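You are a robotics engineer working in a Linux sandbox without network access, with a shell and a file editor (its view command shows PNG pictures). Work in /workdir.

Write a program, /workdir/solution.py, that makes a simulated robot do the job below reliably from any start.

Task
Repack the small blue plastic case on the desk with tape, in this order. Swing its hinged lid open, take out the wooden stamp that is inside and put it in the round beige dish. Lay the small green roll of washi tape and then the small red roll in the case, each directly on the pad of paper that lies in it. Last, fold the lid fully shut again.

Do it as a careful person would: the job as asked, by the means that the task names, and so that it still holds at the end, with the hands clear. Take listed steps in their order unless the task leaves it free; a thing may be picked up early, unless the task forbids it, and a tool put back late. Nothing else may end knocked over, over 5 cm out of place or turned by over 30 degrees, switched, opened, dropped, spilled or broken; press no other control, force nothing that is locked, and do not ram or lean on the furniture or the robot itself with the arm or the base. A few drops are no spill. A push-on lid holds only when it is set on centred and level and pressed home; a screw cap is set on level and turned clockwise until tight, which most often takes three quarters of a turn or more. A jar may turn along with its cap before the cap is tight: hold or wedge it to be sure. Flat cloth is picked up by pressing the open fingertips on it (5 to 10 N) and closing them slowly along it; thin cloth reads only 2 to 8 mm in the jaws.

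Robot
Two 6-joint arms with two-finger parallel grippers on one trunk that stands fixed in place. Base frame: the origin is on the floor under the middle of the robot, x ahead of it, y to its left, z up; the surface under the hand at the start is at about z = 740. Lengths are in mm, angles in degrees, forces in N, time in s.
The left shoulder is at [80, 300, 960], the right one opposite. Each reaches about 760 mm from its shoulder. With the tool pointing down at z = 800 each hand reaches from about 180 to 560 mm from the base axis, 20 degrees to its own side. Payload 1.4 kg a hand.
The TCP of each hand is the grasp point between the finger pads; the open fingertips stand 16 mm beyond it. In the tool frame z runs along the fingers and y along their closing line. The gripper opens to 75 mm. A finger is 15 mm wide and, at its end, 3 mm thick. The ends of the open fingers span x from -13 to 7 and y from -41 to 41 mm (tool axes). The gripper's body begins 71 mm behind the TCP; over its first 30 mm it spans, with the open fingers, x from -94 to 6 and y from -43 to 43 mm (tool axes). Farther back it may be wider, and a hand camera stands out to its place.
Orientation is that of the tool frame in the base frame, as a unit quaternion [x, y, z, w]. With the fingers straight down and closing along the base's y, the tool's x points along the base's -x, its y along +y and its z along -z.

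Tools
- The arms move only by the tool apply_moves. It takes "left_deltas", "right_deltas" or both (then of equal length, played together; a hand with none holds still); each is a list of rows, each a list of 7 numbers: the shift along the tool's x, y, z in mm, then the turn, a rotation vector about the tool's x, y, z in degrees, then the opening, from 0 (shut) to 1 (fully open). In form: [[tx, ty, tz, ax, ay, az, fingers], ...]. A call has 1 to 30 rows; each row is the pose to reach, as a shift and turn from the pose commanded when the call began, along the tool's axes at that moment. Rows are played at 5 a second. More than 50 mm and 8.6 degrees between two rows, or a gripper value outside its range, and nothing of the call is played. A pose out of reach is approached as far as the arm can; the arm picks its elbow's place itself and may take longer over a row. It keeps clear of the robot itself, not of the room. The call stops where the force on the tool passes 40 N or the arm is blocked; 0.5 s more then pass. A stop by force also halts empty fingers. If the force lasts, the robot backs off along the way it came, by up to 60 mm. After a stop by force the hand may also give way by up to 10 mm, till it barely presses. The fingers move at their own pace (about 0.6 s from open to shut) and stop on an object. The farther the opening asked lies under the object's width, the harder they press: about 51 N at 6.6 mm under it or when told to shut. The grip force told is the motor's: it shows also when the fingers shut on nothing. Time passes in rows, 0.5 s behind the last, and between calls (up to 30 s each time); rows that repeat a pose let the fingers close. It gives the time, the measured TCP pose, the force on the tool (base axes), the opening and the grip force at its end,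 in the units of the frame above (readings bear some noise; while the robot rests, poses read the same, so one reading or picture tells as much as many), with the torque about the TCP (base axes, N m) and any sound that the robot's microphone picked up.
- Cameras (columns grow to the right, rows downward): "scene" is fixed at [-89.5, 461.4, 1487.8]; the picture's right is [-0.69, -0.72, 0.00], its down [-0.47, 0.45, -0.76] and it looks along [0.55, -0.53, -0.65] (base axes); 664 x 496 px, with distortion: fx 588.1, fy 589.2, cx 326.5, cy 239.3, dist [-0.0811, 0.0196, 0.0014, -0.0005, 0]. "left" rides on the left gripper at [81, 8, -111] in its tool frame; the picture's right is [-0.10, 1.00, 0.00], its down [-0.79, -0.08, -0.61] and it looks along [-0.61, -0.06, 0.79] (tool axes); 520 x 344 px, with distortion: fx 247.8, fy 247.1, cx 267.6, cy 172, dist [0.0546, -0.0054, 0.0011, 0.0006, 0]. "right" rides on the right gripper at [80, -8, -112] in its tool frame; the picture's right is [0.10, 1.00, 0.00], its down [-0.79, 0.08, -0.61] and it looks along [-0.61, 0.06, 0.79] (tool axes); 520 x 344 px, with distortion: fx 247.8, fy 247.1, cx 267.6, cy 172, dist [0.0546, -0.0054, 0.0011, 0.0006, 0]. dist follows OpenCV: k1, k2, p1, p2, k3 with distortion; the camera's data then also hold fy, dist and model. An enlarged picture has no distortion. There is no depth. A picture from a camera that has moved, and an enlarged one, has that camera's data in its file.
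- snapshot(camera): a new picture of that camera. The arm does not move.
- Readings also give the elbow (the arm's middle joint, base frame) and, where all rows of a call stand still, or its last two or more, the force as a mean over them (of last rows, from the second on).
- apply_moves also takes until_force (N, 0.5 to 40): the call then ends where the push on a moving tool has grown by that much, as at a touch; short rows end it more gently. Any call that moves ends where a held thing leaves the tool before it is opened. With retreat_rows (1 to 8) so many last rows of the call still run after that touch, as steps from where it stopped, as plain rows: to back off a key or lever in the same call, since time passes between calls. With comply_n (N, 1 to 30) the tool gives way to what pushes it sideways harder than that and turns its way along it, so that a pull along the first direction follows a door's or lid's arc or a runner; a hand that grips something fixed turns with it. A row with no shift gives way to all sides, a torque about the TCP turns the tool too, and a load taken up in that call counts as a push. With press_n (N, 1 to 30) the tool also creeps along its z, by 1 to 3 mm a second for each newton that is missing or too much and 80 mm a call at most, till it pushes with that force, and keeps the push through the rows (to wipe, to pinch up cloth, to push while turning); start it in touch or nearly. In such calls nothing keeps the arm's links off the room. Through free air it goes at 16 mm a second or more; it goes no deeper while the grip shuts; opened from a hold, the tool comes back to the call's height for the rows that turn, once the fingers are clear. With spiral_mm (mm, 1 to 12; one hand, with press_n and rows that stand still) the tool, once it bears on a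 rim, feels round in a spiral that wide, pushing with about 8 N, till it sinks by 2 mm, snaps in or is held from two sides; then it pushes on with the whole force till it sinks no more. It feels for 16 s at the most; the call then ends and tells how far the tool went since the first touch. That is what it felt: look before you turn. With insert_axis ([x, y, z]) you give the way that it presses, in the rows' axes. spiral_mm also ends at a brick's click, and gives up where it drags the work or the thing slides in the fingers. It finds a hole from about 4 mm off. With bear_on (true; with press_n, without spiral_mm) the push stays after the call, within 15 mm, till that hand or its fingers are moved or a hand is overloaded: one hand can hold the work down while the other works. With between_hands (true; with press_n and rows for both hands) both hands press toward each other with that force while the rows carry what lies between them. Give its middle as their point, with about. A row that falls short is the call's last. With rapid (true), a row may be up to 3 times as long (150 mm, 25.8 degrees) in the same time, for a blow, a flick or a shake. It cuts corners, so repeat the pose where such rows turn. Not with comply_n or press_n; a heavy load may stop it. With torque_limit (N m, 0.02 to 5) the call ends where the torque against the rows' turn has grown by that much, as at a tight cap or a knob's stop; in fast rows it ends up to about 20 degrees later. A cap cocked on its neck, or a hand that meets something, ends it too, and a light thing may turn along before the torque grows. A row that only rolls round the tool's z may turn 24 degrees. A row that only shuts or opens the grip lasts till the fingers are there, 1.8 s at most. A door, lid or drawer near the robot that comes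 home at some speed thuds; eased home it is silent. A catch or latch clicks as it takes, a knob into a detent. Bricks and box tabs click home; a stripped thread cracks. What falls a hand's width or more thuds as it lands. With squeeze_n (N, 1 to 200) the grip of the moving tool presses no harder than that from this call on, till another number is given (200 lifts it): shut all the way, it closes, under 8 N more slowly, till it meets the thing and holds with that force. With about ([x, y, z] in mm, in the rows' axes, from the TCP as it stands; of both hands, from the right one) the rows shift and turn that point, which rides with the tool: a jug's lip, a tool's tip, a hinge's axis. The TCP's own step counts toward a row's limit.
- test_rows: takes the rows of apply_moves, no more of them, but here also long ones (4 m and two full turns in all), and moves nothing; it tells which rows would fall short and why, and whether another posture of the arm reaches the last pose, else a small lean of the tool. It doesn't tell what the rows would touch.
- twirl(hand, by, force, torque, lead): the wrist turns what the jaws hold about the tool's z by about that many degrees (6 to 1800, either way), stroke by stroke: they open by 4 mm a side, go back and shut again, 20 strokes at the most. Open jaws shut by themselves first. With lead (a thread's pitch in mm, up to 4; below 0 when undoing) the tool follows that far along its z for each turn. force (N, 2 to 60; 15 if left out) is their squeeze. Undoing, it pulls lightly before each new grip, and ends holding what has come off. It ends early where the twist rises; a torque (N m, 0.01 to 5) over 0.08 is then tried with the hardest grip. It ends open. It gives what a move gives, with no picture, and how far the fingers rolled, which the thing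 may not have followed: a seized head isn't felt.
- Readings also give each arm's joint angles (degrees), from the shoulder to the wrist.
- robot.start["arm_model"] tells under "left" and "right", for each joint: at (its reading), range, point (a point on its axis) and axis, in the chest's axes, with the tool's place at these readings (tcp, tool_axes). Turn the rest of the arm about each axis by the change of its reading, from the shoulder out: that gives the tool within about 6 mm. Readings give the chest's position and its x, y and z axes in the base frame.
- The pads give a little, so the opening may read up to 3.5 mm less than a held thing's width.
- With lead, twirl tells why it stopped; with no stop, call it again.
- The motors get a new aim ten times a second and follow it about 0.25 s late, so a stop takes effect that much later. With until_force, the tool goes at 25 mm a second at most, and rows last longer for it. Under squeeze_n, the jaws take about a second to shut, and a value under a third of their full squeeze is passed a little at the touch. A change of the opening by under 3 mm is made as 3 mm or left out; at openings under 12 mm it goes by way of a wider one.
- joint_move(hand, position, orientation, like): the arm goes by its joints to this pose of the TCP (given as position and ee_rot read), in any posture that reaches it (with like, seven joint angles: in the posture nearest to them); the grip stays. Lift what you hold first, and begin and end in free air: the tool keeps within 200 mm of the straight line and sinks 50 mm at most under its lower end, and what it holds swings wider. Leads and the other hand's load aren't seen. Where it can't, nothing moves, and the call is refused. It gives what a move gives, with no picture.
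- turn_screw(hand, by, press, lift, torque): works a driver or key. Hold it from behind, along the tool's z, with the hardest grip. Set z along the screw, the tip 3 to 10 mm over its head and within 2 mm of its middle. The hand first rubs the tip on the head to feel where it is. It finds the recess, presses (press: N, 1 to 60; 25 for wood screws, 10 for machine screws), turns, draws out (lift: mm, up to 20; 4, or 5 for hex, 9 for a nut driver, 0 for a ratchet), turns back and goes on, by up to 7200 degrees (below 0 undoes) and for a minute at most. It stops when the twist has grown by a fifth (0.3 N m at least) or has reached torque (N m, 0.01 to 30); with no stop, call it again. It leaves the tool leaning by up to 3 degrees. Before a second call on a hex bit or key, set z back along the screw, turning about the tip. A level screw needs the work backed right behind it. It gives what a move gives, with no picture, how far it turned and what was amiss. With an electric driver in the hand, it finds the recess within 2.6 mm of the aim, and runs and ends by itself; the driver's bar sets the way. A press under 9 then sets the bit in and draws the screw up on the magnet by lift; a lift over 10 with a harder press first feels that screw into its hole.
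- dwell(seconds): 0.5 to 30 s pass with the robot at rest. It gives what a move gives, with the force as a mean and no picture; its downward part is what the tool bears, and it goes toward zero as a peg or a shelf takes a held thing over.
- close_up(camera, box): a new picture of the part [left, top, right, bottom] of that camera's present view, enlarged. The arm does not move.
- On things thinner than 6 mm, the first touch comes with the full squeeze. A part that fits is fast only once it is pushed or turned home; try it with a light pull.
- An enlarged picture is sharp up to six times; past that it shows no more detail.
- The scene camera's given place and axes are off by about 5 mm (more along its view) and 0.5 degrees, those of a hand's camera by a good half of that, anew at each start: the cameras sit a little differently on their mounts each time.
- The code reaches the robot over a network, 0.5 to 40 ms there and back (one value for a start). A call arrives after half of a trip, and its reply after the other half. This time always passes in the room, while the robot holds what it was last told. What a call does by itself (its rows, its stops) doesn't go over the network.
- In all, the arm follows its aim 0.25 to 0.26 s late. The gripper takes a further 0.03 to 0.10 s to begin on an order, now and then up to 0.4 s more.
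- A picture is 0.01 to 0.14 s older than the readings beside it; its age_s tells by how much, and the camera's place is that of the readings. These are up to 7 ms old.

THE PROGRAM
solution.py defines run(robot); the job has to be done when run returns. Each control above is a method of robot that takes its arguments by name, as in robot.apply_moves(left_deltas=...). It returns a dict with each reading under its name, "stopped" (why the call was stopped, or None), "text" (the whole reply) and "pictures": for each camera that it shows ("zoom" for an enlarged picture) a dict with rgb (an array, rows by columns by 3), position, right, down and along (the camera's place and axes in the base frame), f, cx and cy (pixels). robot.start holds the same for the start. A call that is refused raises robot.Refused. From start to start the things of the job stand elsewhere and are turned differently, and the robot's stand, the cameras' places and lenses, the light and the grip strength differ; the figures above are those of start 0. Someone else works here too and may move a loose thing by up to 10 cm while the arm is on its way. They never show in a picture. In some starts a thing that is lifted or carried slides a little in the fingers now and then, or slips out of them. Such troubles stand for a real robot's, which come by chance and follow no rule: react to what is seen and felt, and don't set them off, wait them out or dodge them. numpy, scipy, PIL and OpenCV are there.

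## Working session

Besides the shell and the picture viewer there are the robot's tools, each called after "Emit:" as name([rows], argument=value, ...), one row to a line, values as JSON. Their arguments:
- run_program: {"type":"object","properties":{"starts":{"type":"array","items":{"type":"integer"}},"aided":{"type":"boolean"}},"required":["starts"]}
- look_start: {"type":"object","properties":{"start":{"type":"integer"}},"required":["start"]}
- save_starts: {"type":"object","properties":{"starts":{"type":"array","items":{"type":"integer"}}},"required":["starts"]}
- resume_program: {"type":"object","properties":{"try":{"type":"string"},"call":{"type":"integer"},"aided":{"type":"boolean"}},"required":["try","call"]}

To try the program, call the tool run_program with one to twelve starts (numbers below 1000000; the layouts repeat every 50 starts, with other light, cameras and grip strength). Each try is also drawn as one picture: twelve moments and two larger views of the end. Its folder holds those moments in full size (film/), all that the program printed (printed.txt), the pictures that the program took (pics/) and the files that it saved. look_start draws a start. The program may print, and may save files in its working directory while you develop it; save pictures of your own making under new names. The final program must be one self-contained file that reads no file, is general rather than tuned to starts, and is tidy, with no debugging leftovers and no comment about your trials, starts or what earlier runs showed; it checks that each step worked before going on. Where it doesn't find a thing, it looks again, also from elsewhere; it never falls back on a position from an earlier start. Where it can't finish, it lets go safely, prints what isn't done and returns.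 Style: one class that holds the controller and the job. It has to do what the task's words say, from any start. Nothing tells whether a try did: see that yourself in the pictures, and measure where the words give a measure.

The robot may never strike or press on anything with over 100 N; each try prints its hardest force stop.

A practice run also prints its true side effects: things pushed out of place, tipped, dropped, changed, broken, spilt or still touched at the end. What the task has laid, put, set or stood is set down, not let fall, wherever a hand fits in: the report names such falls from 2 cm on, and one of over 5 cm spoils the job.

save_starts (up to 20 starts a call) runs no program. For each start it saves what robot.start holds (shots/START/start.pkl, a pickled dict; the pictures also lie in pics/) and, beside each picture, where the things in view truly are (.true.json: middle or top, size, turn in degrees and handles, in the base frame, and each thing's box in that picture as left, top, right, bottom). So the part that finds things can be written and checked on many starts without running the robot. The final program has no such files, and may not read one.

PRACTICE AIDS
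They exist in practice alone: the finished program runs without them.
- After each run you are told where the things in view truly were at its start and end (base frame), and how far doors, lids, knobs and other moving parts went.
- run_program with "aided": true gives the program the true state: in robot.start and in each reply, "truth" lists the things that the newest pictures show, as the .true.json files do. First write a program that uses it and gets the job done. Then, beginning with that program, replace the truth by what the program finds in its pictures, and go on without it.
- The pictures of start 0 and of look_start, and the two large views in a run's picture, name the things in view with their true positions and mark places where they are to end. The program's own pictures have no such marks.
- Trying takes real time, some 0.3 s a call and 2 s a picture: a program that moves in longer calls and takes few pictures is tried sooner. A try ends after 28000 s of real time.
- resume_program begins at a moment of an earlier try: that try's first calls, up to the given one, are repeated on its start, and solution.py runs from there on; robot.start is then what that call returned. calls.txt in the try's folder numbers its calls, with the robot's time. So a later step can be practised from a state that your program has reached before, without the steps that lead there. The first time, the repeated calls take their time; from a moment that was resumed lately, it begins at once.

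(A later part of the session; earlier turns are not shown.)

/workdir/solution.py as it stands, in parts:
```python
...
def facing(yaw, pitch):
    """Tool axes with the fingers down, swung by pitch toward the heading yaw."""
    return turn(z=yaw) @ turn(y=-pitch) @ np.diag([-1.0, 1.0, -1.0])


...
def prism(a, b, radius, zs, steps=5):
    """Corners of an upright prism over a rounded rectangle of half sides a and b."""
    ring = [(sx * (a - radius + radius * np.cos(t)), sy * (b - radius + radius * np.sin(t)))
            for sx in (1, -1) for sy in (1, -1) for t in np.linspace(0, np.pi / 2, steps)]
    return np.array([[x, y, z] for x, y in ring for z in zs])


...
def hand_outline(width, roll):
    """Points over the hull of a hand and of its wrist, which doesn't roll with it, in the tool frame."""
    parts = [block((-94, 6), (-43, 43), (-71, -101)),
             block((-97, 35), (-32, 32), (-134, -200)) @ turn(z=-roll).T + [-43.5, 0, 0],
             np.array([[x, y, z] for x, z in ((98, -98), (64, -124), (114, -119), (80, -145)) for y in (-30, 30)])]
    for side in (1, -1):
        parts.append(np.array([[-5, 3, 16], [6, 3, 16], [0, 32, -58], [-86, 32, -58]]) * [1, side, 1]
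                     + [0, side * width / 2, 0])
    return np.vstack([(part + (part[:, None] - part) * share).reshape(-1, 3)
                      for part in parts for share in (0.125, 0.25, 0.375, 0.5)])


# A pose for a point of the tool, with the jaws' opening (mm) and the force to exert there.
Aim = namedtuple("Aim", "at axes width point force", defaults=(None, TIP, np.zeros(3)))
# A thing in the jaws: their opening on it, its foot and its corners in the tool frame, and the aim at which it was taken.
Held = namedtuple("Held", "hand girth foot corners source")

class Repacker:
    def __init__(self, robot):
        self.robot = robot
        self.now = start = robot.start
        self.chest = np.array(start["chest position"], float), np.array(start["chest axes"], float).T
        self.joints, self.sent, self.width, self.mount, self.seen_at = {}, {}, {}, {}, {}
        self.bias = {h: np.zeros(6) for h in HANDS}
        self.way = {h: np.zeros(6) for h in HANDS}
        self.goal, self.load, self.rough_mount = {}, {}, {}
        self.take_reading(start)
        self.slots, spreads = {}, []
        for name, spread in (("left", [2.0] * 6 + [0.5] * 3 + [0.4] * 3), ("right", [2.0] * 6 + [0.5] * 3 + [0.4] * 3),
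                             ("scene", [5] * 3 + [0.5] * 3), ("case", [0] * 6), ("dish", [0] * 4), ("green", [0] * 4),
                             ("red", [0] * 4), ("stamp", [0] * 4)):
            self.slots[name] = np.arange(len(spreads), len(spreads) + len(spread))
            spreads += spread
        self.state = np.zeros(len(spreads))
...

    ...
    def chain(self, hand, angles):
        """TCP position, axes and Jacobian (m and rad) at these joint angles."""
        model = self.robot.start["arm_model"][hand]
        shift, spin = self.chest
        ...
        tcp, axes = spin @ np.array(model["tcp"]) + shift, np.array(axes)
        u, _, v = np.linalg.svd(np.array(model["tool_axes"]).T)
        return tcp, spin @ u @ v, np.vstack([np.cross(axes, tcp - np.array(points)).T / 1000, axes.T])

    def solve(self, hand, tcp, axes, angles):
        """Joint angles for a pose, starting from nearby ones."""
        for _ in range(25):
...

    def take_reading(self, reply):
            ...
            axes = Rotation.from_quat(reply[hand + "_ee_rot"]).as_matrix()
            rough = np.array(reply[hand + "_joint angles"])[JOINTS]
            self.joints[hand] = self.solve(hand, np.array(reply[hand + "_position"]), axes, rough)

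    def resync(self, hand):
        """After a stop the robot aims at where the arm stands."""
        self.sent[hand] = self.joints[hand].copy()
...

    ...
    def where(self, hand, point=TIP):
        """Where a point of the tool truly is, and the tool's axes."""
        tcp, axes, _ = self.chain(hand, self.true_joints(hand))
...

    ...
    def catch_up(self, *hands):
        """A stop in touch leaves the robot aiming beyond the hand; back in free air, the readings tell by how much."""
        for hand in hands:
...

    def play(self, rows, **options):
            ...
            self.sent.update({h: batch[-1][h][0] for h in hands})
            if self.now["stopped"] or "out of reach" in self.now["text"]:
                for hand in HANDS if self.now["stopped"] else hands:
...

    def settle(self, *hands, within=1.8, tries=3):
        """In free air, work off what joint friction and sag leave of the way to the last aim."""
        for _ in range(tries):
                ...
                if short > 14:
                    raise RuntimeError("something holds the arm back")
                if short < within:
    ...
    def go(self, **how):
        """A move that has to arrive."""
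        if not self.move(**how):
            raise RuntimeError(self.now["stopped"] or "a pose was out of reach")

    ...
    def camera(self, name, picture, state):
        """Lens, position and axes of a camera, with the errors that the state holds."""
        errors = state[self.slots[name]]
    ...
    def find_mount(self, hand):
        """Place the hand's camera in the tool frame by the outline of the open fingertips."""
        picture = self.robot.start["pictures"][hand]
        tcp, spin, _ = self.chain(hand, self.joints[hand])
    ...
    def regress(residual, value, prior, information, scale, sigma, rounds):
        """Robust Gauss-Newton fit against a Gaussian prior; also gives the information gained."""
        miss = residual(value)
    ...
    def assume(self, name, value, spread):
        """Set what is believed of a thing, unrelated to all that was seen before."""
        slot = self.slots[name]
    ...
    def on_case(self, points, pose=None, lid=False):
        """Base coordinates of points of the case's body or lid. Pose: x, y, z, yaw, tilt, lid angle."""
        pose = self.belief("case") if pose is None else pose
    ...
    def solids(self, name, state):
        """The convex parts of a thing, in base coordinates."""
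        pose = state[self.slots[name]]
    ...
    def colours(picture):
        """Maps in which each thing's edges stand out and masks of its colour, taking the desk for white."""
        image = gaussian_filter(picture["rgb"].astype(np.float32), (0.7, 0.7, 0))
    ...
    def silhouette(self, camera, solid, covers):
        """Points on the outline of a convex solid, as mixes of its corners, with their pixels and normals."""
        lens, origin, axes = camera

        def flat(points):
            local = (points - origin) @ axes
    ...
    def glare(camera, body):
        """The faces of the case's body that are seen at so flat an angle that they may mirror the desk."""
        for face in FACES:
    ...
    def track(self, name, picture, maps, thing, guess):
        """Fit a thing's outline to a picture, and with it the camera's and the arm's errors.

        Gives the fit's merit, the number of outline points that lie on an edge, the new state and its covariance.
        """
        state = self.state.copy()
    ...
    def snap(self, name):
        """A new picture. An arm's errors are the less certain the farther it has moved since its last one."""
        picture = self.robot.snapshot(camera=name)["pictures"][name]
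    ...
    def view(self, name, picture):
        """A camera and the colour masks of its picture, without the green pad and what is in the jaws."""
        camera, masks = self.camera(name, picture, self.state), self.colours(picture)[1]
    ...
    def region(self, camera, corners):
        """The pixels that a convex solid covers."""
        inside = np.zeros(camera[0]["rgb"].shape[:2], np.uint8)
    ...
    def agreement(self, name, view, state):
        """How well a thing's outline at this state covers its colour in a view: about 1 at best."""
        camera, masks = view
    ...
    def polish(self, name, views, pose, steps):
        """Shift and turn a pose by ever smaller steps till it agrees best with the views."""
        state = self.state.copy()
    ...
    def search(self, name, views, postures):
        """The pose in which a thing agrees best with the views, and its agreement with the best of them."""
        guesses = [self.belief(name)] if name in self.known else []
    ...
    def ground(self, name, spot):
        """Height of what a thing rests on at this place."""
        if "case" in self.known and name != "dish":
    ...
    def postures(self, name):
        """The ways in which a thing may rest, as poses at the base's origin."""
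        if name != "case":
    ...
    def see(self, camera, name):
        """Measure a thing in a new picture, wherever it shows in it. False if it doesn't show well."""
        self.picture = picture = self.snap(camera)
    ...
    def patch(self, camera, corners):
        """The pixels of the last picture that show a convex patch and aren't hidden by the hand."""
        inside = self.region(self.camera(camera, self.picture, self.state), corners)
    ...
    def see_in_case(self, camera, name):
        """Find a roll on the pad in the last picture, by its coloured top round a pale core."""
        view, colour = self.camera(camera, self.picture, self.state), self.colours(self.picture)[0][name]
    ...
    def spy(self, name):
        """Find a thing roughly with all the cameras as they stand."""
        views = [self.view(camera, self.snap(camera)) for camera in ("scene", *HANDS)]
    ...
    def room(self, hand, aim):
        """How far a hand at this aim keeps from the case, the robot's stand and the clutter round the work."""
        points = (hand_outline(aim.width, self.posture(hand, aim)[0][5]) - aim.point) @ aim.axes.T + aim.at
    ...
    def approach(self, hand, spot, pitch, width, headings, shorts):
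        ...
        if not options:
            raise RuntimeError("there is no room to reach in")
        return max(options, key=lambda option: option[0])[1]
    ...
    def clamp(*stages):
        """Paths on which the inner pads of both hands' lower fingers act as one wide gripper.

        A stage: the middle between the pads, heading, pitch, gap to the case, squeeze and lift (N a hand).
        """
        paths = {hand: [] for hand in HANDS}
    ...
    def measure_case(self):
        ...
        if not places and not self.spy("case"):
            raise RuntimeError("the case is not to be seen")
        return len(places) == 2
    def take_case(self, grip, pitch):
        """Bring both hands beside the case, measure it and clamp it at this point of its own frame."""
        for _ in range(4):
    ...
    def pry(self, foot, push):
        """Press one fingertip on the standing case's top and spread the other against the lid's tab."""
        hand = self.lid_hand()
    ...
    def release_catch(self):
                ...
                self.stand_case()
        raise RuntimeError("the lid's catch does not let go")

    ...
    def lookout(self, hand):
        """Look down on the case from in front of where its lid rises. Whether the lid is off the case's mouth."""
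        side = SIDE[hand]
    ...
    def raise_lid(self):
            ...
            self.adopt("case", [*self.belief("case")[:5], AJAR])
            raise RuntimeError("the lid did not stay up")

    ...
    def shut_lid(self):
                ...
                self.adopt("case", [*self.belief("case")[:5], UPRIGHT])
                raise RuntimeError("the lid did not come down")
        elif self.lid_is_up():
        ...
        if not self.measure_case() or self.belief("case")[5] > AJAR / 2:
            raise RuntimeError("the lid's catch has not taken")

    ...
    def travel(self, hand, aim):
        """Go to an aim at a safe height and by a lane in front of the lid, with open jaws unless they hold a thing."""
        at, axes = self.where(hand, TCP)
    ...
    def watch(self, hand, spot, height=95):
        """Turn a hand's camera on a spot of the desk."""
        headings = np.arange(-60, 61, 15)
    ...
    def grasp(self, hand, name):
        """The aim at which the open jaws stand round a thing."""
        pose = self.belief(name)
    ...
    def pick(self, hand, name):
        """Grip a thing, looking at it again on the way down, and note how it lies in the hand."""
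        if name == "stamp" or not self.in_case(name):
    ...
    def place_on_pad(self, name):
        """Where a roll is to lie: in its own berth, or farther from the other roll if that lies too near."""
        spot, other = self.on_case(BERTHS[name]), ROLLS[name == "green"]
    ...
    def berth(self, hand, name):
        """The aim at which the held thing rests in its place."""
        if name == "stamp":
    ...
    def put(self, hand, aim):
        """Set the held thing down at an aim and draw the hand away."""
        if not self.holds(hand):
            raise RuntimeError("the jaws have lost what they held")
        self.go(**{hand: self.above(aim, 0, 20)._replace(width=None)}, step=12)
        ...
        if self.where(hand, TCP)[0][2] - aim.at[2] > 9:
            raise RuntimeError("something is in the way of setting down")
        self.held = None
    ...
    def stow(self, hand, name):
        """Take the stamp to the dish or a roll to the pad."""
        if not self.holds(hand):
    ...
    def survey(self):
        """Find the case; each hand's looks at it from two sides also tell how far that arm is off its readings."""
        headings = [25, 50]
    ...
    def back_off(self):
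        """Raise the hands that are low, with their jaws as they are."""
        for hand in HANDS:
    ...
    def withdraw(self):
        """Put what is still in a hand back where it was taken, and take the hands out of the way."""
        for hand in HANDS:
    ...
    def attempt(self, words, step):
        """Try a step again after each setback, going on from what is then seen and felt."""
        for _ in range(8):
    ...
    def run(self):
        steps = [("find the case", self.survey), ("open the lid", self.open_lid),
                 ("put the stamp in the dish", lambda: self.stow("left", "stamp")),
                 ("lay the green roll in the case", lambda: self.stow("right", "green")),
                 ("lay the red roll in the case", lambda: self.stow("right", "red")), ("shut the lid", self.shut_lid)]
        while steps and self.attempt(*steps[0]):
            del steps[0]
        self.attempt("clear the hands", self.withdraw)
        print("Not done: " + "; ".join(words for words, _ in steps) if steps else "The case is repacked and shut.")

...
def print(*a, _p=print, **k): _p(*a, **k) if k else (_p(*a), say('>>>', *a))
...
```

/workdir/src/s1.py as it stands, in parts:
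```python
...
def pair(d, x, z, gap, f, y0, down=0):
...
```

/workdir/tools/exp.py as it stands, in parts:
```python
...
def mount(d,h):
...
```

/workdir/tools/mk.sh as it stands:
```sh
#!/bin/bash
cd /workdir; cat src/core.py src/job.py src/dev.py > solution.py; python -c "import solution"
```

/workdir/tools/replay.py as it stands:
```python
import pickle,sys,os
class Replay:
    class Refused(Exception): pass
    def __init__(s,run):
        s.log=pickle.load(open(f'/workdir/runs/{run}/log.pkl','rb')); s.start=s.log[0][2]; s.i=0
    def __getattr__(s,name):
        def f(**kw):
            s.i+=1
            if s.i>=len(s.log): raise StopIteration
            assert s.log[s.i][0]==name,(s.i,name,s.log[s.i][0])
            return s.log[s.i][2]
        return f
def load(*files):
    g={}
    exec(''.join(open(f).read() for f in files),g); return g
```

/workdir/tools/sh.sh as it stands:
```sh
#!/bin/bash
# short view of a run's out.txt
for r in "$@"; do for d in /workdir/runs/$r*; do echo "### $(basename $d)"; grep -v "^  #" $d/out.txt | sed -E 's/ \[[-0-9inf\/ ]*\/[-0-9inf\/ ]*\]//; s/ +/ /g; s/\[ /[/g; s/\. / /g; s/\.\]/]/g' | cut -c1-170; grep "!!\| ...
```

View /workdir/runs/043_start16/film.png

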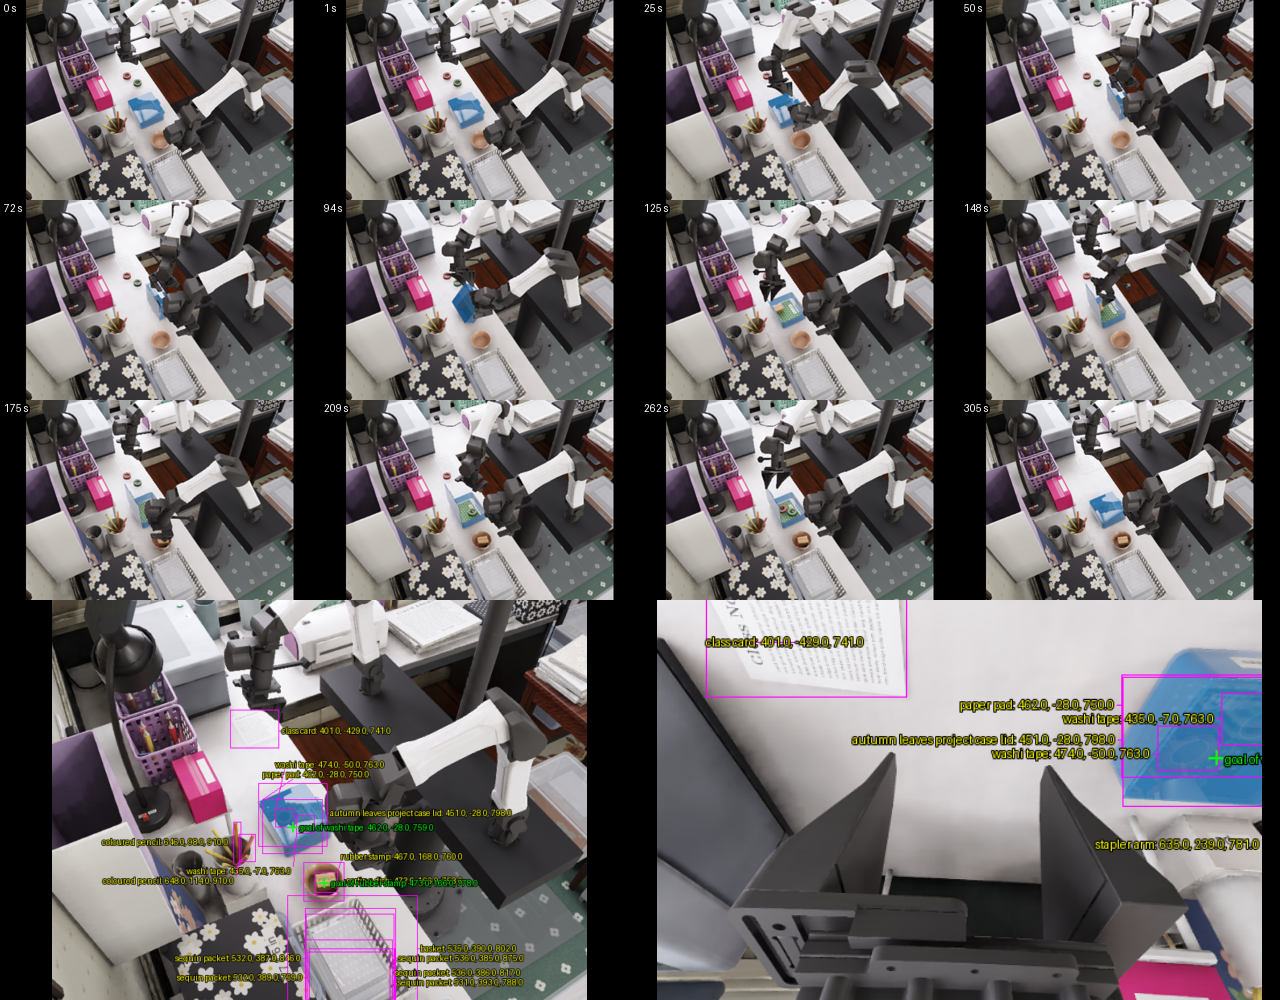

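```bash
cd /workdir; cp solution.py keep/sol_044.py; rm -rf keep/src_044; cp -r src keep/src_044; tools/sh.sh 044_start26; tools/sh.sh 044_start17 | sed -n '/stow right green/,$p' | head -24; tools/sh.sh 044_start17 | grep spy
```

```text
### 044_start26
#3 spy case ok 0.63 [469.1 -39.7 740 -0.1 0 0 ] dpiv [9.1 -9.8 0 ] dtab [9.1 -9.5 0 ] lid -0.0
#6 spy dish ok 0.94 [365.1 209.8 740 0 ] d [-2.9 5.8 0 ] yaw -87.0 tilt 0
#9 spy green ok 0.55 [494.6 -219 740 0 ] d [3.6 -4 0 ] yaw 29.0 tilt 0
#12 spy red ok 0.89 [536.9 -309.9 740 0 ] d [8.9 -4.9 0 ] yaw -160.0 tilt 0
#14 see l case ok 0.87>0.86 [459.1 -36.2 740 -1.7 -0 -0 ] dpiv [-1 -8.4 -0 ] dtab [-0.9 -4 -0 ] lid -0.0
#16 see l case ok 0.95>0.95 [458.3 -32.8 740 -0.2 -0 -0 ] dpiv [-1.7 -3.1 -0 ] dtab [-1.7 -2.5 -0 ] lid -0.0
#18 see r case ok 0.80>0.82 [457.2 -31.7 740 -0.6 -0 -0 ] dpiv [-2.8 -2.4 -0 ] dtab [-2.8 -0.9 -0 ] lid -0.0
#20 see r case ok 0.91>0.95 [455.6 -32.7 740 -0.8 -0 -0 ] dpiv [-4.4 -3.8 -0 ] dtab [-4.4 -1.6 -0 ] lid -0.0
== stand_case
#22 see l case ok 0.93>0.86 [455 -32.9 740 -0.6 0 -0 ] dpiv [-5 -3.7 -0 ] dtab [-5 -2.1 -0 ] lid -0.0
#23 see r case ok 0.93>0.87 [454 -32.5 740 -0.8 0 -0 ] dpiv [-6 -3.6 -0 ] dtab [-6 -1.4 -0 ] lid -0.0
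#30 see l case ok 0.78>0.77 [281.5 -29.4 740 -0.2 90.3 -0 ] dpiv [-4.5 -0.8 -0.3] dtab [-3.7 -0.8 -0.3] lid -0.0
#31 see r case ok 0.74>0.74 [281.3 -29.5 740 -1 90.2 -0 ] dpiv [-4.7 -2.8 -0.2] dtab [-4.2 -2.8 -0.2] lid -0.0
== pry 29 2
#34 see r case ok 0.66>0.64 [282.1 -29 740 -0.9 90.2 -0 ] dpiv [-3.9 -2 -0.2] dtab [-3.4 -2.1 -0.2] lid -0.0
#36 see r case ok 0.65>0.63 [282.7 -29.2 740 -1.1 90.2 -0 ] dpiv [-3.4 -2.6 -0.3] dtab [-2.7 -2.6 -0.3] lid -0.0
#46 see r case ok 0.55>0.62 [282 -28.5 740 -0.8 90.3 2.6] dpiv [-4 -1.4 -0.3] dtab [-2.6 -1.5 -0.5] lid 2.6
== lay_case
#49 see l case ok 0.80>0.80 [281.4 -28.9 740 -0.6 90.3 2.6] dpiv [-4.6 -1.1 -0.3] dtab [-3.2 -1.2 -0.5] lid 2.6
#50 see r case ok 0.74>0.75 [281.7 -28.3 740 -0.6 90.2 2.6] dpiv [-4.4 -0.7 -0.3] dtab [-3 -0.8 -0.5] lid 2.6
#57 see l case ok 0.94>0.93 [443.2 -30.9 740 1.4 -0 2.6] dpiv [-2.8 -0.1 -0 ] dtab [-2.6 1.2 -0.3] lid 2.6
#58 see r case ok 0.93>0.85 [442.3 -31.5 740 1.3 -0 2.6] dpiv [-3.7 -0.8 -0 ] dtab [-3.5 0.8 -0.3] lid 2.6
== raise_lid
#61 see r case ok 0.78>0.75 [441.7 -31.5 740 1 0 2.6] dpiv [-4.3 -1.2 -0 ] dtab [-4.1 1.2 -0.3] lid 2.6
#70 see r case ok 0.90>0.76 [447.4 -33.1 740 1.1 0 90.7] dpiv [-3.6 -2.7 -0 ] dtab [-1.7 -2.6 -0 ] lid 89.7
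== stow left stamp
== pick left stamp
== sight left stamp
#73 see l case ok 0.93>0.83 [447.7 -32.1 740 0.6 0 90.9] dpiv [-3.3 -2.3 0 ] dtab [-1.1 -2.3 -0 ] lid 89.7
#74 see l stamp ok 0.89>0.86 [484.5 -31 755.9 -3 ] d [-7.5 -1 -0.1] yaw -178.0 tilt 0
#76 see l stamp ok 0.90>0.84 [484.8 -30.4 756 -2.5] d [-7.2 -0.4 -0 ] yaw -178.0 tilt 0
#78 see l stamp ok 0.90>0.88 [503 -32.7 755.8 5 ] d [11 -2.7 -0.2] yaw -178.0 tilt 0
>>> Trying to put the stamp in the dish: the stamp is no longer where it was
== back_off
== stow left stamp
== pick left stamp
== sight left stamp
#82 see l case ok 0.98>0.98 [447.9 -32.3 740 0.7 0 90.9] dpiv [-3.2 -2.4 0 ] dtab [-0.8 -2.4 0 ] lid 89.7
#83 see l stamp ok 0.89>0.88 [491.9 -33.6 755.8 -2 ] d [-0.1 -3.6 -0.2] yaw -178.0 tilt 0
#85 see l stamp ok 0.92>0.90 [491.5 -32.7 756.1 -2.1] d [-0.5 -2.7 0.1] yaw -178.0 tilt 0
#87 see l stamp ok 0.89>0.87 [491.3 -33.3 756.3 -1.9] d [-0.7 -3.3 0.3] yaw -178.0 tilt 0
== sight left dish
#92 see l dish ok 0.72>0.76 [369.7 200.2 740 -0 ] d [1.7 -3.8 -0 ] yaw -87.0 tilt 0
#94 see l dish ok 0.87>0.86 [370 199 740 -0] d [2 -5 -0] yaw -87.0 tilt 0
== put left
== sight left dish
#102 see l dish ok 0.94>0.94 [370.8 199.9 740 -0 ] d [-0.2 -5.1 -0 ] yaw -88.0 tilt 0
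== stow right green
== pick right green
== sight right green
#105 see r green ok 0.78>0.82 [485.4 -223.4 740 -0 ] d [-5.6 -8.4 -0 ] yaw 29.0 tilt 0
#107 see r green ok 0.84>0.85 [486.1 -223 740 -0 ] d [-4.9 -8 -0 ] yaw 29.0 tilt 0
#109 see r green ok 0.84>0.86 [486.1 -222.7 739.9 -0 ] d [-4.9 -7.7 -0.1] yaw 29.0 tilt 0
>>> Trying to lay the green roll in the case: stopped in row 6 (right hand): the held thing left the tool; the commanded pose is now the measured one
== back_off
== stow right green
#117 see r case ok 0.92>0.79 [448.6 -34.5 740.1 0.6 0 91.1] dpiv [-2.5 -4.7 0.1] dtab [-1.5 -4.7 0 ] lid 90.5
#117 in_case green FAIL [486.1 -222.6 739.9 -0 ] off berth [51.8 -212.9] d [-3.9 -5.6 -0.1] yaw 32.0 tilt 0
== pick right green
== sight right green
#120 spy green ok 0.77 [484.8 -218.8 740 0 ] d [-5.2 -1.8 0 ] yaw 32.0 tilt 0
#122 see r green ok 0.79>0.85 [485.5 -224.9 740 -0 ] d [-4.5 -7.9 -0 ] yaw 32.0 tilt 0
#124 see r green ok 0.88>0.86 [485.6 -224.6 740 -0 ] d [-4.4 -7.6 -0 ] yaw 32.0 tilt 0
#126 see r green ok 0.87>0.87 [485.4 -224.6 740 -0 ] d [-4.6 -7.6 -0 ] yaw 32.0 tilt 0
#131 see r case ok 0.74>0.65 [448.6 -34.8 740.1 0.7 0 91.1] dpiv [-2.5 -4.9 0.1] dtab [-1.7 -4.9 0.1] lid 90.5
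== put right
#139 see r case ok 0.95>0.96 [448.7 -34.6 740.2 0.9 0 91.2] dpiv [-2.3 -4.5 0.2] dtab [-1.3 -4.4 0.1] lid 90.5
#139 in_case green ok [430.4 -12.8 756.2 0 ] off berth [-4 -3.1] d [-3.6 -2.8 0.2] yaw 44.0 tilt 0
== stow right red
== pick right red
== sight right red
#142 see r red ok 0.88>0.91 [520.8 -314.2 740 -0 ] d [-7.2 -9.2 -0 ] yaw -160.0 tilt 0
#144 see r red ok 0.89>0.91 [510.6 -243.2 740 0 ] d [-3.4 -15.2 -0 ] yaw -169.0 tilt 0
>>> Trying to lay the red roll in the case: the red is no longer where it was
== back_off
== stow right red
== pick right red
== sight right red
#148 see r red ok 0.91>0.92 [509.2 -241.5 740 -0 ] d [-4.8 -13.5 -0 ] yaw -169.0 tilt 0
#150 see r red ok 0.93>0.92 [508.6 -241 740 -0 ] d [-5.4 -13 -0 ] yaw -169.0 tilt 0
#152 see r red ok 0.91>0.91 [507.8 -240.1 740 -0 ] d [-6.2 -12.1 -0 ] yaw -169.0 tilt 0
#157 see r case ok 0.65>0.21 [447.2 -36.2 740.2 0.4 0 91.1] dpiv [-3.8 -6.7 0.2] dtab [-2.9 -6.7 0.2] lid 90.5
== put right
#164 see r case ok 0.95>0.96 [447.5 -35.7 740.2 0.4 0 91.2] dpiv [-3.5 -6.2 0.2] dtab [-2.5 -6.1 0.2] lid 90.5
#164 in_case red ok [469.6 -55.5 756.2 0 ] off berth [-3 -0] d [-4.4 -4.5 0.2] yaw 167.0 tilt 0
== shut_lid
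#168 see r case ok 0.94>0.79 [446.8 -34.6 740.2 0.7 0 91.5] dpiv [-4.3 -4.7 0.2] dtab [-2.5 -4.7 0.2] lid 90.5
== lower_lid right
#175 see r case ok 0.91>0.85 [448.3 -35.2 740.2 0.6 0 2.6] dpiv [-2.7 -5.5 0.2] dtab [-3.5 -3 -0.1] lid 2.6
== press_lid right
#177 see r case ok 0.86>0.85 [447.3 -34.2 740.2 0.7 0 2.6] dpiv [-3.7 -4.3 0.2] dtab [-4.5 -2.2 -0.1] lid 2.6
#183 see l case ok 0.93>0.86 [448 -36.5 740.2 0.6 0 -0 ] dpiv [-3 -6.7 0.2] dtab [-3.9 -4.3 0.2] lid -0.0
#184 see r case ok 0.90>0.86 [448.6 -35.7 740.2 0.5 0 -0 ] dpiv [-2.4 -6 0.2] dtab [-3.4 -3.4 0.2] lid -0.0
== withdraw
>>> The case is repacked and shut.
 #113 198.8 r tcp [ 459.4 -224.6 841.7] err defl 0 F [2.7, -0.8, -2.0] w 24.3 0.2 STOP !!stopped in row 6 (right hand): the held thing left the tool; the commanded pose is now the measured one
 #180 324.2 r tcp [388.3 -34.2 820.4] err [-0.5 1.9 4.5] defl 46 F [-2.4, -2.4, 14.3] w 21.3 0.1 !!heard: click
== stow right green
== pick right green
== sight right green
#99 see r green ok 0.83>0.86 [486.3 -176.5 740 -0 ] d [2.3 -7.5 -0 ] yaw -113.0 tilt 0
#101 see r green ok 0.72>0.78 [408.1 -201.4 740 -0 ] d [1.1 -6.4 -0 ] yaw -115.0 tilt 0
>>> Trying to lay the green roll in the case: the green is no longer where it was
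== back_off
== stow right green
== pick right green
== sight right green
#105 see r green ok 0.88>0.89 [408.6 -201.4 740 0 ] d [1.6 -6.4 -0 ] yaw -115.0 tilt 0
#107 see r green ok 0.88>0.87 [409 -201.6 740 0 ] d [2 -6.6 -0 ] yaw -115.0 tilt 0
#109 see r green ok 0.86>0.88 [408.7 -201.7 740 -0 ] d [1.7 -6.7 -0 ] yaw -115.0 tilt 0
#114 see r case ok 0.76>0.67 [450.9 -38.9 740.1 0.2 0 90 ] dpiv [0.9 -6.6 0.1] dtab [1.9 -6.6 0.1] lid 89.7
== put right
#121 see r case ok 0.97>0.97 [450.8 -39.2 740.1 0.4 0 90 ] dpiv [0.8 -6.7 0.1] dtab [1.9 -6.7 0.1] lid 89.7
#121 in_case green ok [434.7 -17.3 756.1 0 ] off berth [-2 -3] d [1.7 -5.3 0.1] yaw -115.0 tilt 0
== stow right red
== pick right red
== sight right red
#124 see r red ok 0.93>0.94 [539 -408.2 740 0 ] d [-2 -8.2 -0 ] yaw 125.0 tilt 0
#126 see r red ok 0.95>0.94 [538.6 -408.4 740 -0 ] d [-2.4 -8.4 -0 ] yaw 125.0 tilt 0
#128 see r red ok 0.92>0.93 [538.3 -408.3 740 -0 ] d [-2.7 -8.3 -0 ] yaw 125.0 tilt 0
#134 see r case ok 0.60>0.19 [450.6 -38.9 740.1 0.2 0 90 ] dpiv [0.6 -6.6 0.1] dtab [1.5 -6.6 0.1] lid 89.7
#3 spy case ok 0.77 [462.1 -24.5 740 3 0 0 ] dpiv [2 9.2 0 ] dtab [2.2 1.5 0 ] lid -0.0
#6 spy dish ok 0.93 [428 140.9 740 0 ] d [1 3.9 0 ] yaw -139.0 tilt 0
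#9 spy green ok 0.88 [487.7 -164.3 740 0 ] d [3.7 4.7 0 ] yaw -113.0 tilt 0
#12 spy red ok 0.59 [535.3 -393.3 740 0 ] d [-5.7 6.7 0 ] yaw 125.0 tilt 0
```

```bash
cd /workdir; python tools/pries.py 043; python tools/pries.py 044
```

```text
043_start11 pry 29 2 (-1,-0,21)w18g0d66 (-4,2,27)w18g0 (-5,2,26)w20g0 (-4,2,28)w24g0 (-5,1,28)w27g0 (-6,2,27)w30g0 lid 2.6
043_start12 pry 29 2 (-2,1,22)w18g0d64 (-3,-1,29)w18g0 (-4,1,28)w20g0 (-4,1,27)w23g0 (-3,0,28)w27g0 (-3,-1,27)w29g0 lid 2.6
043_start13 pry 29 2 (-0,-2,24)w18g0d74 (-4,1,26)w18g0 (-5,2,27)w20g0 (-4,1,26)w24g0 (-5,1,26)w27g0 (-5,2,27)w30g0 lid 2.6
043_start14 pry 29 2 (-2,1,21)w18g0d67 (-0,-1,28)w18g0 (-5,3,26)w20g0 (-3,2,26)w24g0 (-5,2,26)w26g0 (-5,1,26)w30g0 lid 2.6
043_start15 pry 29 2 (-1,-1,23)w18g0d63 (-4,2,27)w18g0 (-5,2,26)w21g0 (-5,0,26)w23g0 (-5,1,26)w27g0 (-5,1,26)w29g0 lid 2.6
043_start16 pry 29 2 (-1,-1,22)w18g0d70 (-1,0,28)w18g0 (-4,-4,27)w20g0 (-4,-2,28)w24g0 (-4,-2,28)w27g0 (-5,-1,28)w30g0 lid 2.6
043_start18 pry 29 2 (-1,0,24)w18g0d67 (-3,-1,28)w18g0 (-5,0,26)w20g0 (-4,-1,26)w24g0 (-5,0,25)w27g0 (-5,1,26)w30g0 lid 2.6
043_start9 pry 29 2 (-1,0,25)w18g0d70 (-2,-1,28)w18g0 (-5,1,27)w21g0 (-3,0,27)w22g0 (-4,0,27)w26g0 (-4,0,26)w29g0 lid 2.6
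044_start17 pry 29 2 (-2,-1,21)w18g0d64 (-2,-1,28)w18g0 (-4,-3,28)w20g0 (-4,-2,27)w22g0 (-4,-1,28)w27g0 (-5,-1,28)w30g0 lid 2.6
044_start22 pry 29 2 (-3,1,21)w18g0d66 (-2,2,28)w18g0 (-4,2,28)w20g0 (-5,2,27)w22g0 (-4,1,28)w27g0 (-5,1,27)w29g0 lid 2.6
044_start23 pry 29 2 (-4,1,23)w18g0d65 (-4,1,27)w18g0 (-5,1,26)w21g0 (-6,1,26)w23g0 (-4,1,28)w27g0 (-5,2,27)w29g0 lid 2.6
044_start24 pry 29 2 (-1,-0,23)w18g0d81 (-3,-1,27)w18g0 (-5,1,25)w20g0 (-4,2,26)w24g0 (-4,-0,25)w26g0 (-6,1,26)w30g0 lid 2.6
044_start25 pry 29 2 (-2,1,20)w18g0d65 (-2,1,28)w18g0 (-5,1,28)w20g0 (-5,1,29)w23g0 (-4,2,28)w26g0 (-5,2,30)w30g0 lid 2.6
044_start26 pry 29 2 (-2,-1,23)w18g0d70 (-2,2,28)w18g0 (-5,-1,27)w20g0 (-5,-2,27)w24g0 (-6,-1,26)w27g0 (-5,1,28)w30g0 lid 2.6
044_start28 pry 29 2 (-3,0,26)w18g0d77 (-3,-1,28)w18g0 (-6,0,26)w20g0 (-6,0,26)w23g0 (-5,1,26)w27g0 (-5,0,27)w29g0 lid 2.6
044_start29 pry 29 2 (-3,0,21)w18g0d66 (-4,1,27)w18g0 (-6,2,27)w20g0 (-4,2,27)w24g0 (-5,2,27)w27g0 (-3,-1,29)w29g0 lid 2.6
```

```bash
cd /workdir; cat > src/core.py <<'EOF'
"""Repack the blue case: open its lid, put the stamp in the dish, lay in the green and the red roll, shut the lid.

The lid's catch holds more than the case weighs, and the lid covers all of the case's top. So both hands stand the case
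on its back, where one finger holds it down while the other pushes the lid's tab off the catch, and lay it down again.

The joints are soft and their readings are off. One estimate holds the poses of the things along with the errors of
the arms and cameras, and each outline that is fitted to a picture improves all of them. Forces are exerted by
commanding the joints beyond a contact.

Lengths are in mm, angles in degrees and forces in N. The case's frame has its origin under the middle of its floor,
x toward the hinge and z up. Its pose is x, y, z, yaw, tilt onto its back and lid angle; a thing's is x, y, z, yaw.
"""
from collections import namedtuple
from contextlib import suppress
from itertools import product

import cv2
import numpy as np
from scipy.ndimage import binary_fill_holes, gaussian_filter, map_coordinates
from scipy.spatial.transform import Rotation


def turn(x=0.0, y=0.0, z=0.0):
    """Rotation matrix of a rotation vector."""
    return cv2.Rodrigues(np.radians([x, y, z], dtype=float))[0]


def turn_between(start, end):
    """Rotation vector that takes one set of axes to another."""
    return Rotation.from_matrix(end @ start.T).as_rotvec(degrees=True)


def facing(yaw, pitch):
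    """Tool axes with the fingers down, swung by pitch toward the heading yaw."""
    return turn(z=yaw) @ turn(y=-pitch) @ np.diag([-1.0, 1.0, -1.0])


def apart(one, other):
    """Distance of two places, seen from above."""
    return np.linalg.norm(np.subtract(one[:2], other[:2]))


def block(xs, ys, zs):
    """All points with these coordinates."""
    return np.array(list(product(xs, ys, zs)), float)


def prism(a, b, radius, zs, steps=5):
    """Corners of an upright prism over a rounded rectangle of half sides a and b."""
    ring = [(sx * (a - radius + radius * np.cos(t)), sy * (b - radius + radius * np.sin(t)))
            for sx in (1, -1) for sy in (1, -1) for t in np.linspace(0, np.pi / 2, steps)]
    return np.array([[x, y, z] for x, y in ring for z in zs])


# The robot.
HANDS = ("left", "right")
SIDE = {"left": 1, "right": -1}
JOINTS = [0, 1, 3, 4, 5, 6]                                 # the readings that belong to joints which move
STIFFNESS = np.array([80.0, 80.0, 80.0, 10.0, 10.0, 10.0])  # N m per radian
DEAD_BAND = np.array([0.2, 0.7, 0.48, 0.33, 0.35, 0.3])     # by which friction keeps a joint behind its command
LINK_FLEX = 0.12                                            # unread bend of a link, as a share of its joint's
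TCP, TIP = np.zeros(3), np.array([0.0, 0.0, 16.0])
OPEN = 75
STAND, NEAR, FAR = 175.0, 360.0, 480.0                      # x of the robot's front and of the ends of easy reach

# The desk: its height, the hands' height when they travel, and boxes round the case's place that hold other things.
DESK = 740.0
CLEAR = DESK + 100
CLUTTER = [((152, -999, 180), (999, 999, 999)), ((150, -5, -99), (999, 999, 999)),
           ((150, -999, -99), (999, -365, 999)), ((-999, -999, -99), (999, -470, 999)),
           ((-12, 303, -99), (999, 999, 155))]

# The case, in its own frame.
BODY = prism(69.8, 79.7, 11.5, (0, 56))
FACES = [sign * (BODY - BODY.mean(0))[:, axis] > np.ptp(BODY[:, axis]) / 2 - 12
         for axis in range(3) for sign in (1, -1)]
LID = block((-69.5, 69.5), (-79.5, 79.5), (56, 59))
TAB = block((-78, -69.5), (-20, 20), (56, 59.5))
LABEL = block((-70.1,), (-45.8, 45.8), (15.4, 36.5))
MOUTH = block((-68, 68), (-78, 78), (56,))
HEEL, HINGE = np.array([70.0, 0.0, 0.0]), np.array([72.0, 0.0, 57.0])
PAD = 16.0
BERTHS = {"green": (-14, 25, PAD), "red": (25, -20, PAD)}
AJAR, UPRIGHT, WIDE = 2.6, 90.0, 104.0                      # the lid: resting on its catch, left standing, swung to

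# The other things: their outlines, and their colours as hue, its tolerance, and least and most saturation.
ROLLS = ("green", "red")
NAMES = {"stamp": "stamp", "dish": "dish", "green": "green roll", "red": "red roll"}
ROLL, CORE = prism(24, 24, 24, (0, 15), 9), prism(17, 17, 17, (15,), 9)
SHAPES = {"green": ROLL, "red": ROLL, "stamp": block((-25, 25), (-18, 18), (0, 30)),
          "dish": np.vstack([prism(38, 38, 38, (0,), 9), prism(48, 48, 48, (36,), 9)])}
GIRTH = {"stamp": 35, "green": 46, "red": 46}
HUES = {"case": (208, 22, 0.28, 1.0), "green": (122, 35, 0.22, 1.0), "red": (358, 14, 0.45, 1.0),
        "dish": (26, 13, 0.16, 0.65), "stamp": (35, 13, 0.2, 0.8)}

# The handling.
SQUEEZE, GRIP = 8.0, 18.0                                   # on the case between both hands, on a thing in the jaws
PRESS, PRESS_REACH = 30.0, 92.0                             # on the standing case, and how far beyond it to command
PRIES = ((29, 2), (22, 4), (22, 5.5), (26, 5), (20, 6))     # where the pressing finger stands, and its forward push
REACH_IN = 42.0                                             # the fingers' pitch when they take or set down a thing
TRIES = 8

# The parts of the estimate, and how uncertain each is at first: joint and camera errors, then the things' poses.
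ARM_ERRORS = [2.0] * 6 + [0.5] * 3 + [0.4] * 3
SPREADS = {"left": ARM_ERRORS, "right": ARM_ERRORS, "scene": [5] * 3 + [0.5] * 3,
           "case": [0] * 6, "dish": [0] * 4, "green": [0] * 4, "red": [0] * 4, "stamp": [0] * 4}

# A pose for a point of the tool, with the jaws' opening (None keeps it) and the force to exert there.
Aim = namedtuple("Aim", "at axes width point force", defaults=(None, TIP, np.zeros(3)))
# A thing in the jaws: their opening on it, its foot and corners in the tool frame, and the aim at which it was taken.
Held = namedtuple("Held", "hand girth foot corners source")


class Repacker:
    """Drives the arms, keeps track of the things and does the job. A setback is raised as a RuntimeError."""

    def __init__(self, robot):
        self.robot = robot
        start = robot.start
        self.chest = np.array(start["chest position"], float), np.array(start["chest axes"], float).T

        # For each arm: joints as read, commanded and aimed at, the way they last turned, their trim, and the load.
        self.joints, self.sent, self.goal, self.way, self.trim, self.load = {}, {}, {}, {}, {}, {}
        self.width = {hand: min(OPEN, start[hand + "_width"]) for hand in HANDS}
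        self.adrift = set()
        self.now = None
        self.take_reading(start)

        # The estimate with its covariance, and what the cameras need.
        spreads = np.concatenate(list(SPREADS.values()))
        ends = np.cumsum([len(spread) for spread in SPREADS.values()])
        self.slots = dict(zip(SPREADS, np.split(np.arange(len(spreads)), ends[:-1])))
        self.state, self.cover = np.zeros(len(spreads)), np.diag(np.square(spreads) + 1e-4)
        self.known = set()
        self.mount, self.told_mount, self.seen_at = {}, {}, {}
        self.picture = None

        # The job: where the case was found and where it is to end, how it may lie, and what has been handled.
        self.anchor = self.home = self.held = None
        self.tilts = (0,)
        self.pries = list(PRIES * 2)
        self.handled = set()

        for hand in HANDS:
            self.resync(hand)
            self.find_mount(hand)

    # ----------------------------------------------------------------------------------------------------- the arms

    def chain(self, hand, angles):
        """TCP position, axes and Jacobian (m and rad) at these joint angles."""
        model = self.robot.start["arm_model"][hand]
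        shift, spin = self.chest
        points, axes = [], []
        for joint, angle in zip(JOINTS, angles):
            axis, point = np.array(model["axis"][joint]), np.array(model["point"][joint])
            axis = axis / np.linalg.norm(axis)
            points.append(spin @ point + shift)
            axes.append(spin @ axis)
            step = turn(*axis * (angle - model["at"][joint]))
            shift, spin = spin @ (point - step @ point) + shift, spin @ step
        tcp, axes = spin @ np.array(model["tcp"]) + shift, np.array(axes)
        u, _, v = np.linalg.svd(np.array(model["tool_axes"]).T)
        return tcp, spin @ u @ v, np.vstack([np.cross(axes, tcp - np.array(points)).T / 1000, axes.T])

    def solve(self, hand, tcp, axes, angles):
        """Joint angles for a pose, starting from nearby ones."""
        for _ in range(25):
            at, spin, jacobian = self.chain(hand, angles)
            miss = np.r_[(tcp - at) / 1000, np.radians(turn_between(spin, axes))]
            if np.abs(miss).max() < 2e-5:
                break
            step = np.degrees(np.linalg.solve(jacobian.T @ jacobian + 1e-5 * np.eye(6), jacobian.T @ miss))
            angles = angles + step / max(1.0, np.abs(step).max() / 20)
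        return angles

    def posture(self, hand, aim):
        """Joint angles at an aim, and by how much they keep within their ranges: below zero if it is out of reach."""
        model, tcp = self.robot.start["arm_model"][hand], aim.at - aim.axes @ aim.point
        angles = self.solve(hand, tcp, aim.axes, np.array(model["at"])[JOINTS])
        at, axes, _ = self.chain(hand, angles)
        if np.linalg.norm(at - tcp) + np.linalg.norm(turn_between(axes, aim.axes)) > 1:
            return angles, -99.0
        low, high = np.array(model["range"])[JOINTS].T
        return angles, min((angles - low - [0, 0, 20, 0, 0, 0]).min(), (high - angles).min())

    def take_reading(self, reply):
        self.now = reply
        for hand in HANDS:
            axes = Rotation.from_quat(reply[hand + "_ee_rot"]).as_matrix()
            rough = np.array(reply[hand + "_joint angles"])[JOINTS]
            self.joints[hand] = self.solve(hand, np.array(reply[hand + "_position"]), axes, rough)

    def resync(self, hand):
        """After a stop the robot aims at where the arm stands."""
        self.sent[hand], self.goal[hand] = self.joints[hand].copy(), None
        self.way[hand], self.trim[hand], self.load[hand] = np.zeros((3, 6))

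    def catch_up(self, *hands):
        """A stop in touch leaves the robot aiming beyond the hand; back in free air, the readings tell by how much."""
        for hand in hands:
            if hand in self.adrift and not self.load[hand].any():
                self.adrift.remove(hand)
                self.sent[hand] = self.joints[hand] + DEAD_BAND * self.way[hand]

    def true_joints(self, hand, state):
        return self.joints[hand] + state[self.slots[hand][:6]] - LINK_FLEX * (self.sent[hand] - self.joints[hand])

    def where(self, hand, point=TIP):
        """Where a point of the tool truly is, and the tool's axes."""
        tcp, axes, _ = self.chain(hand, self.true_joints(hand, self.state))
        return tcp + axes @ point, axes

    def command(self, hand, angles):
        """Joint command that holds the arm at these true angles under its load (N and N m at the TCP)."""
        bend = np.degrees(self.chain(hand, angles)[2].T @ self.load[hand] / STIFFNESS)
        lead = self.trim[hand] + DEAD_BAND * self.way[hand]
        return angles - self.state[self.slots[hand][:6]] + (1 + LINK_FLEX) * bend + lead

    def play(self, rows, **options):
        """Send rows of joint commands and openings, split so that they keep the robot's limits. False on a stop."""
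        hands = list(rows[0])
        poses, before = [], {hand: self.sent[hand] for hand in hands}
        for row in rows:
            count = 1
            for hand in hands:
                a, b = self.chain(hand, before[hand]), self.chain(hand, row[hand][0])
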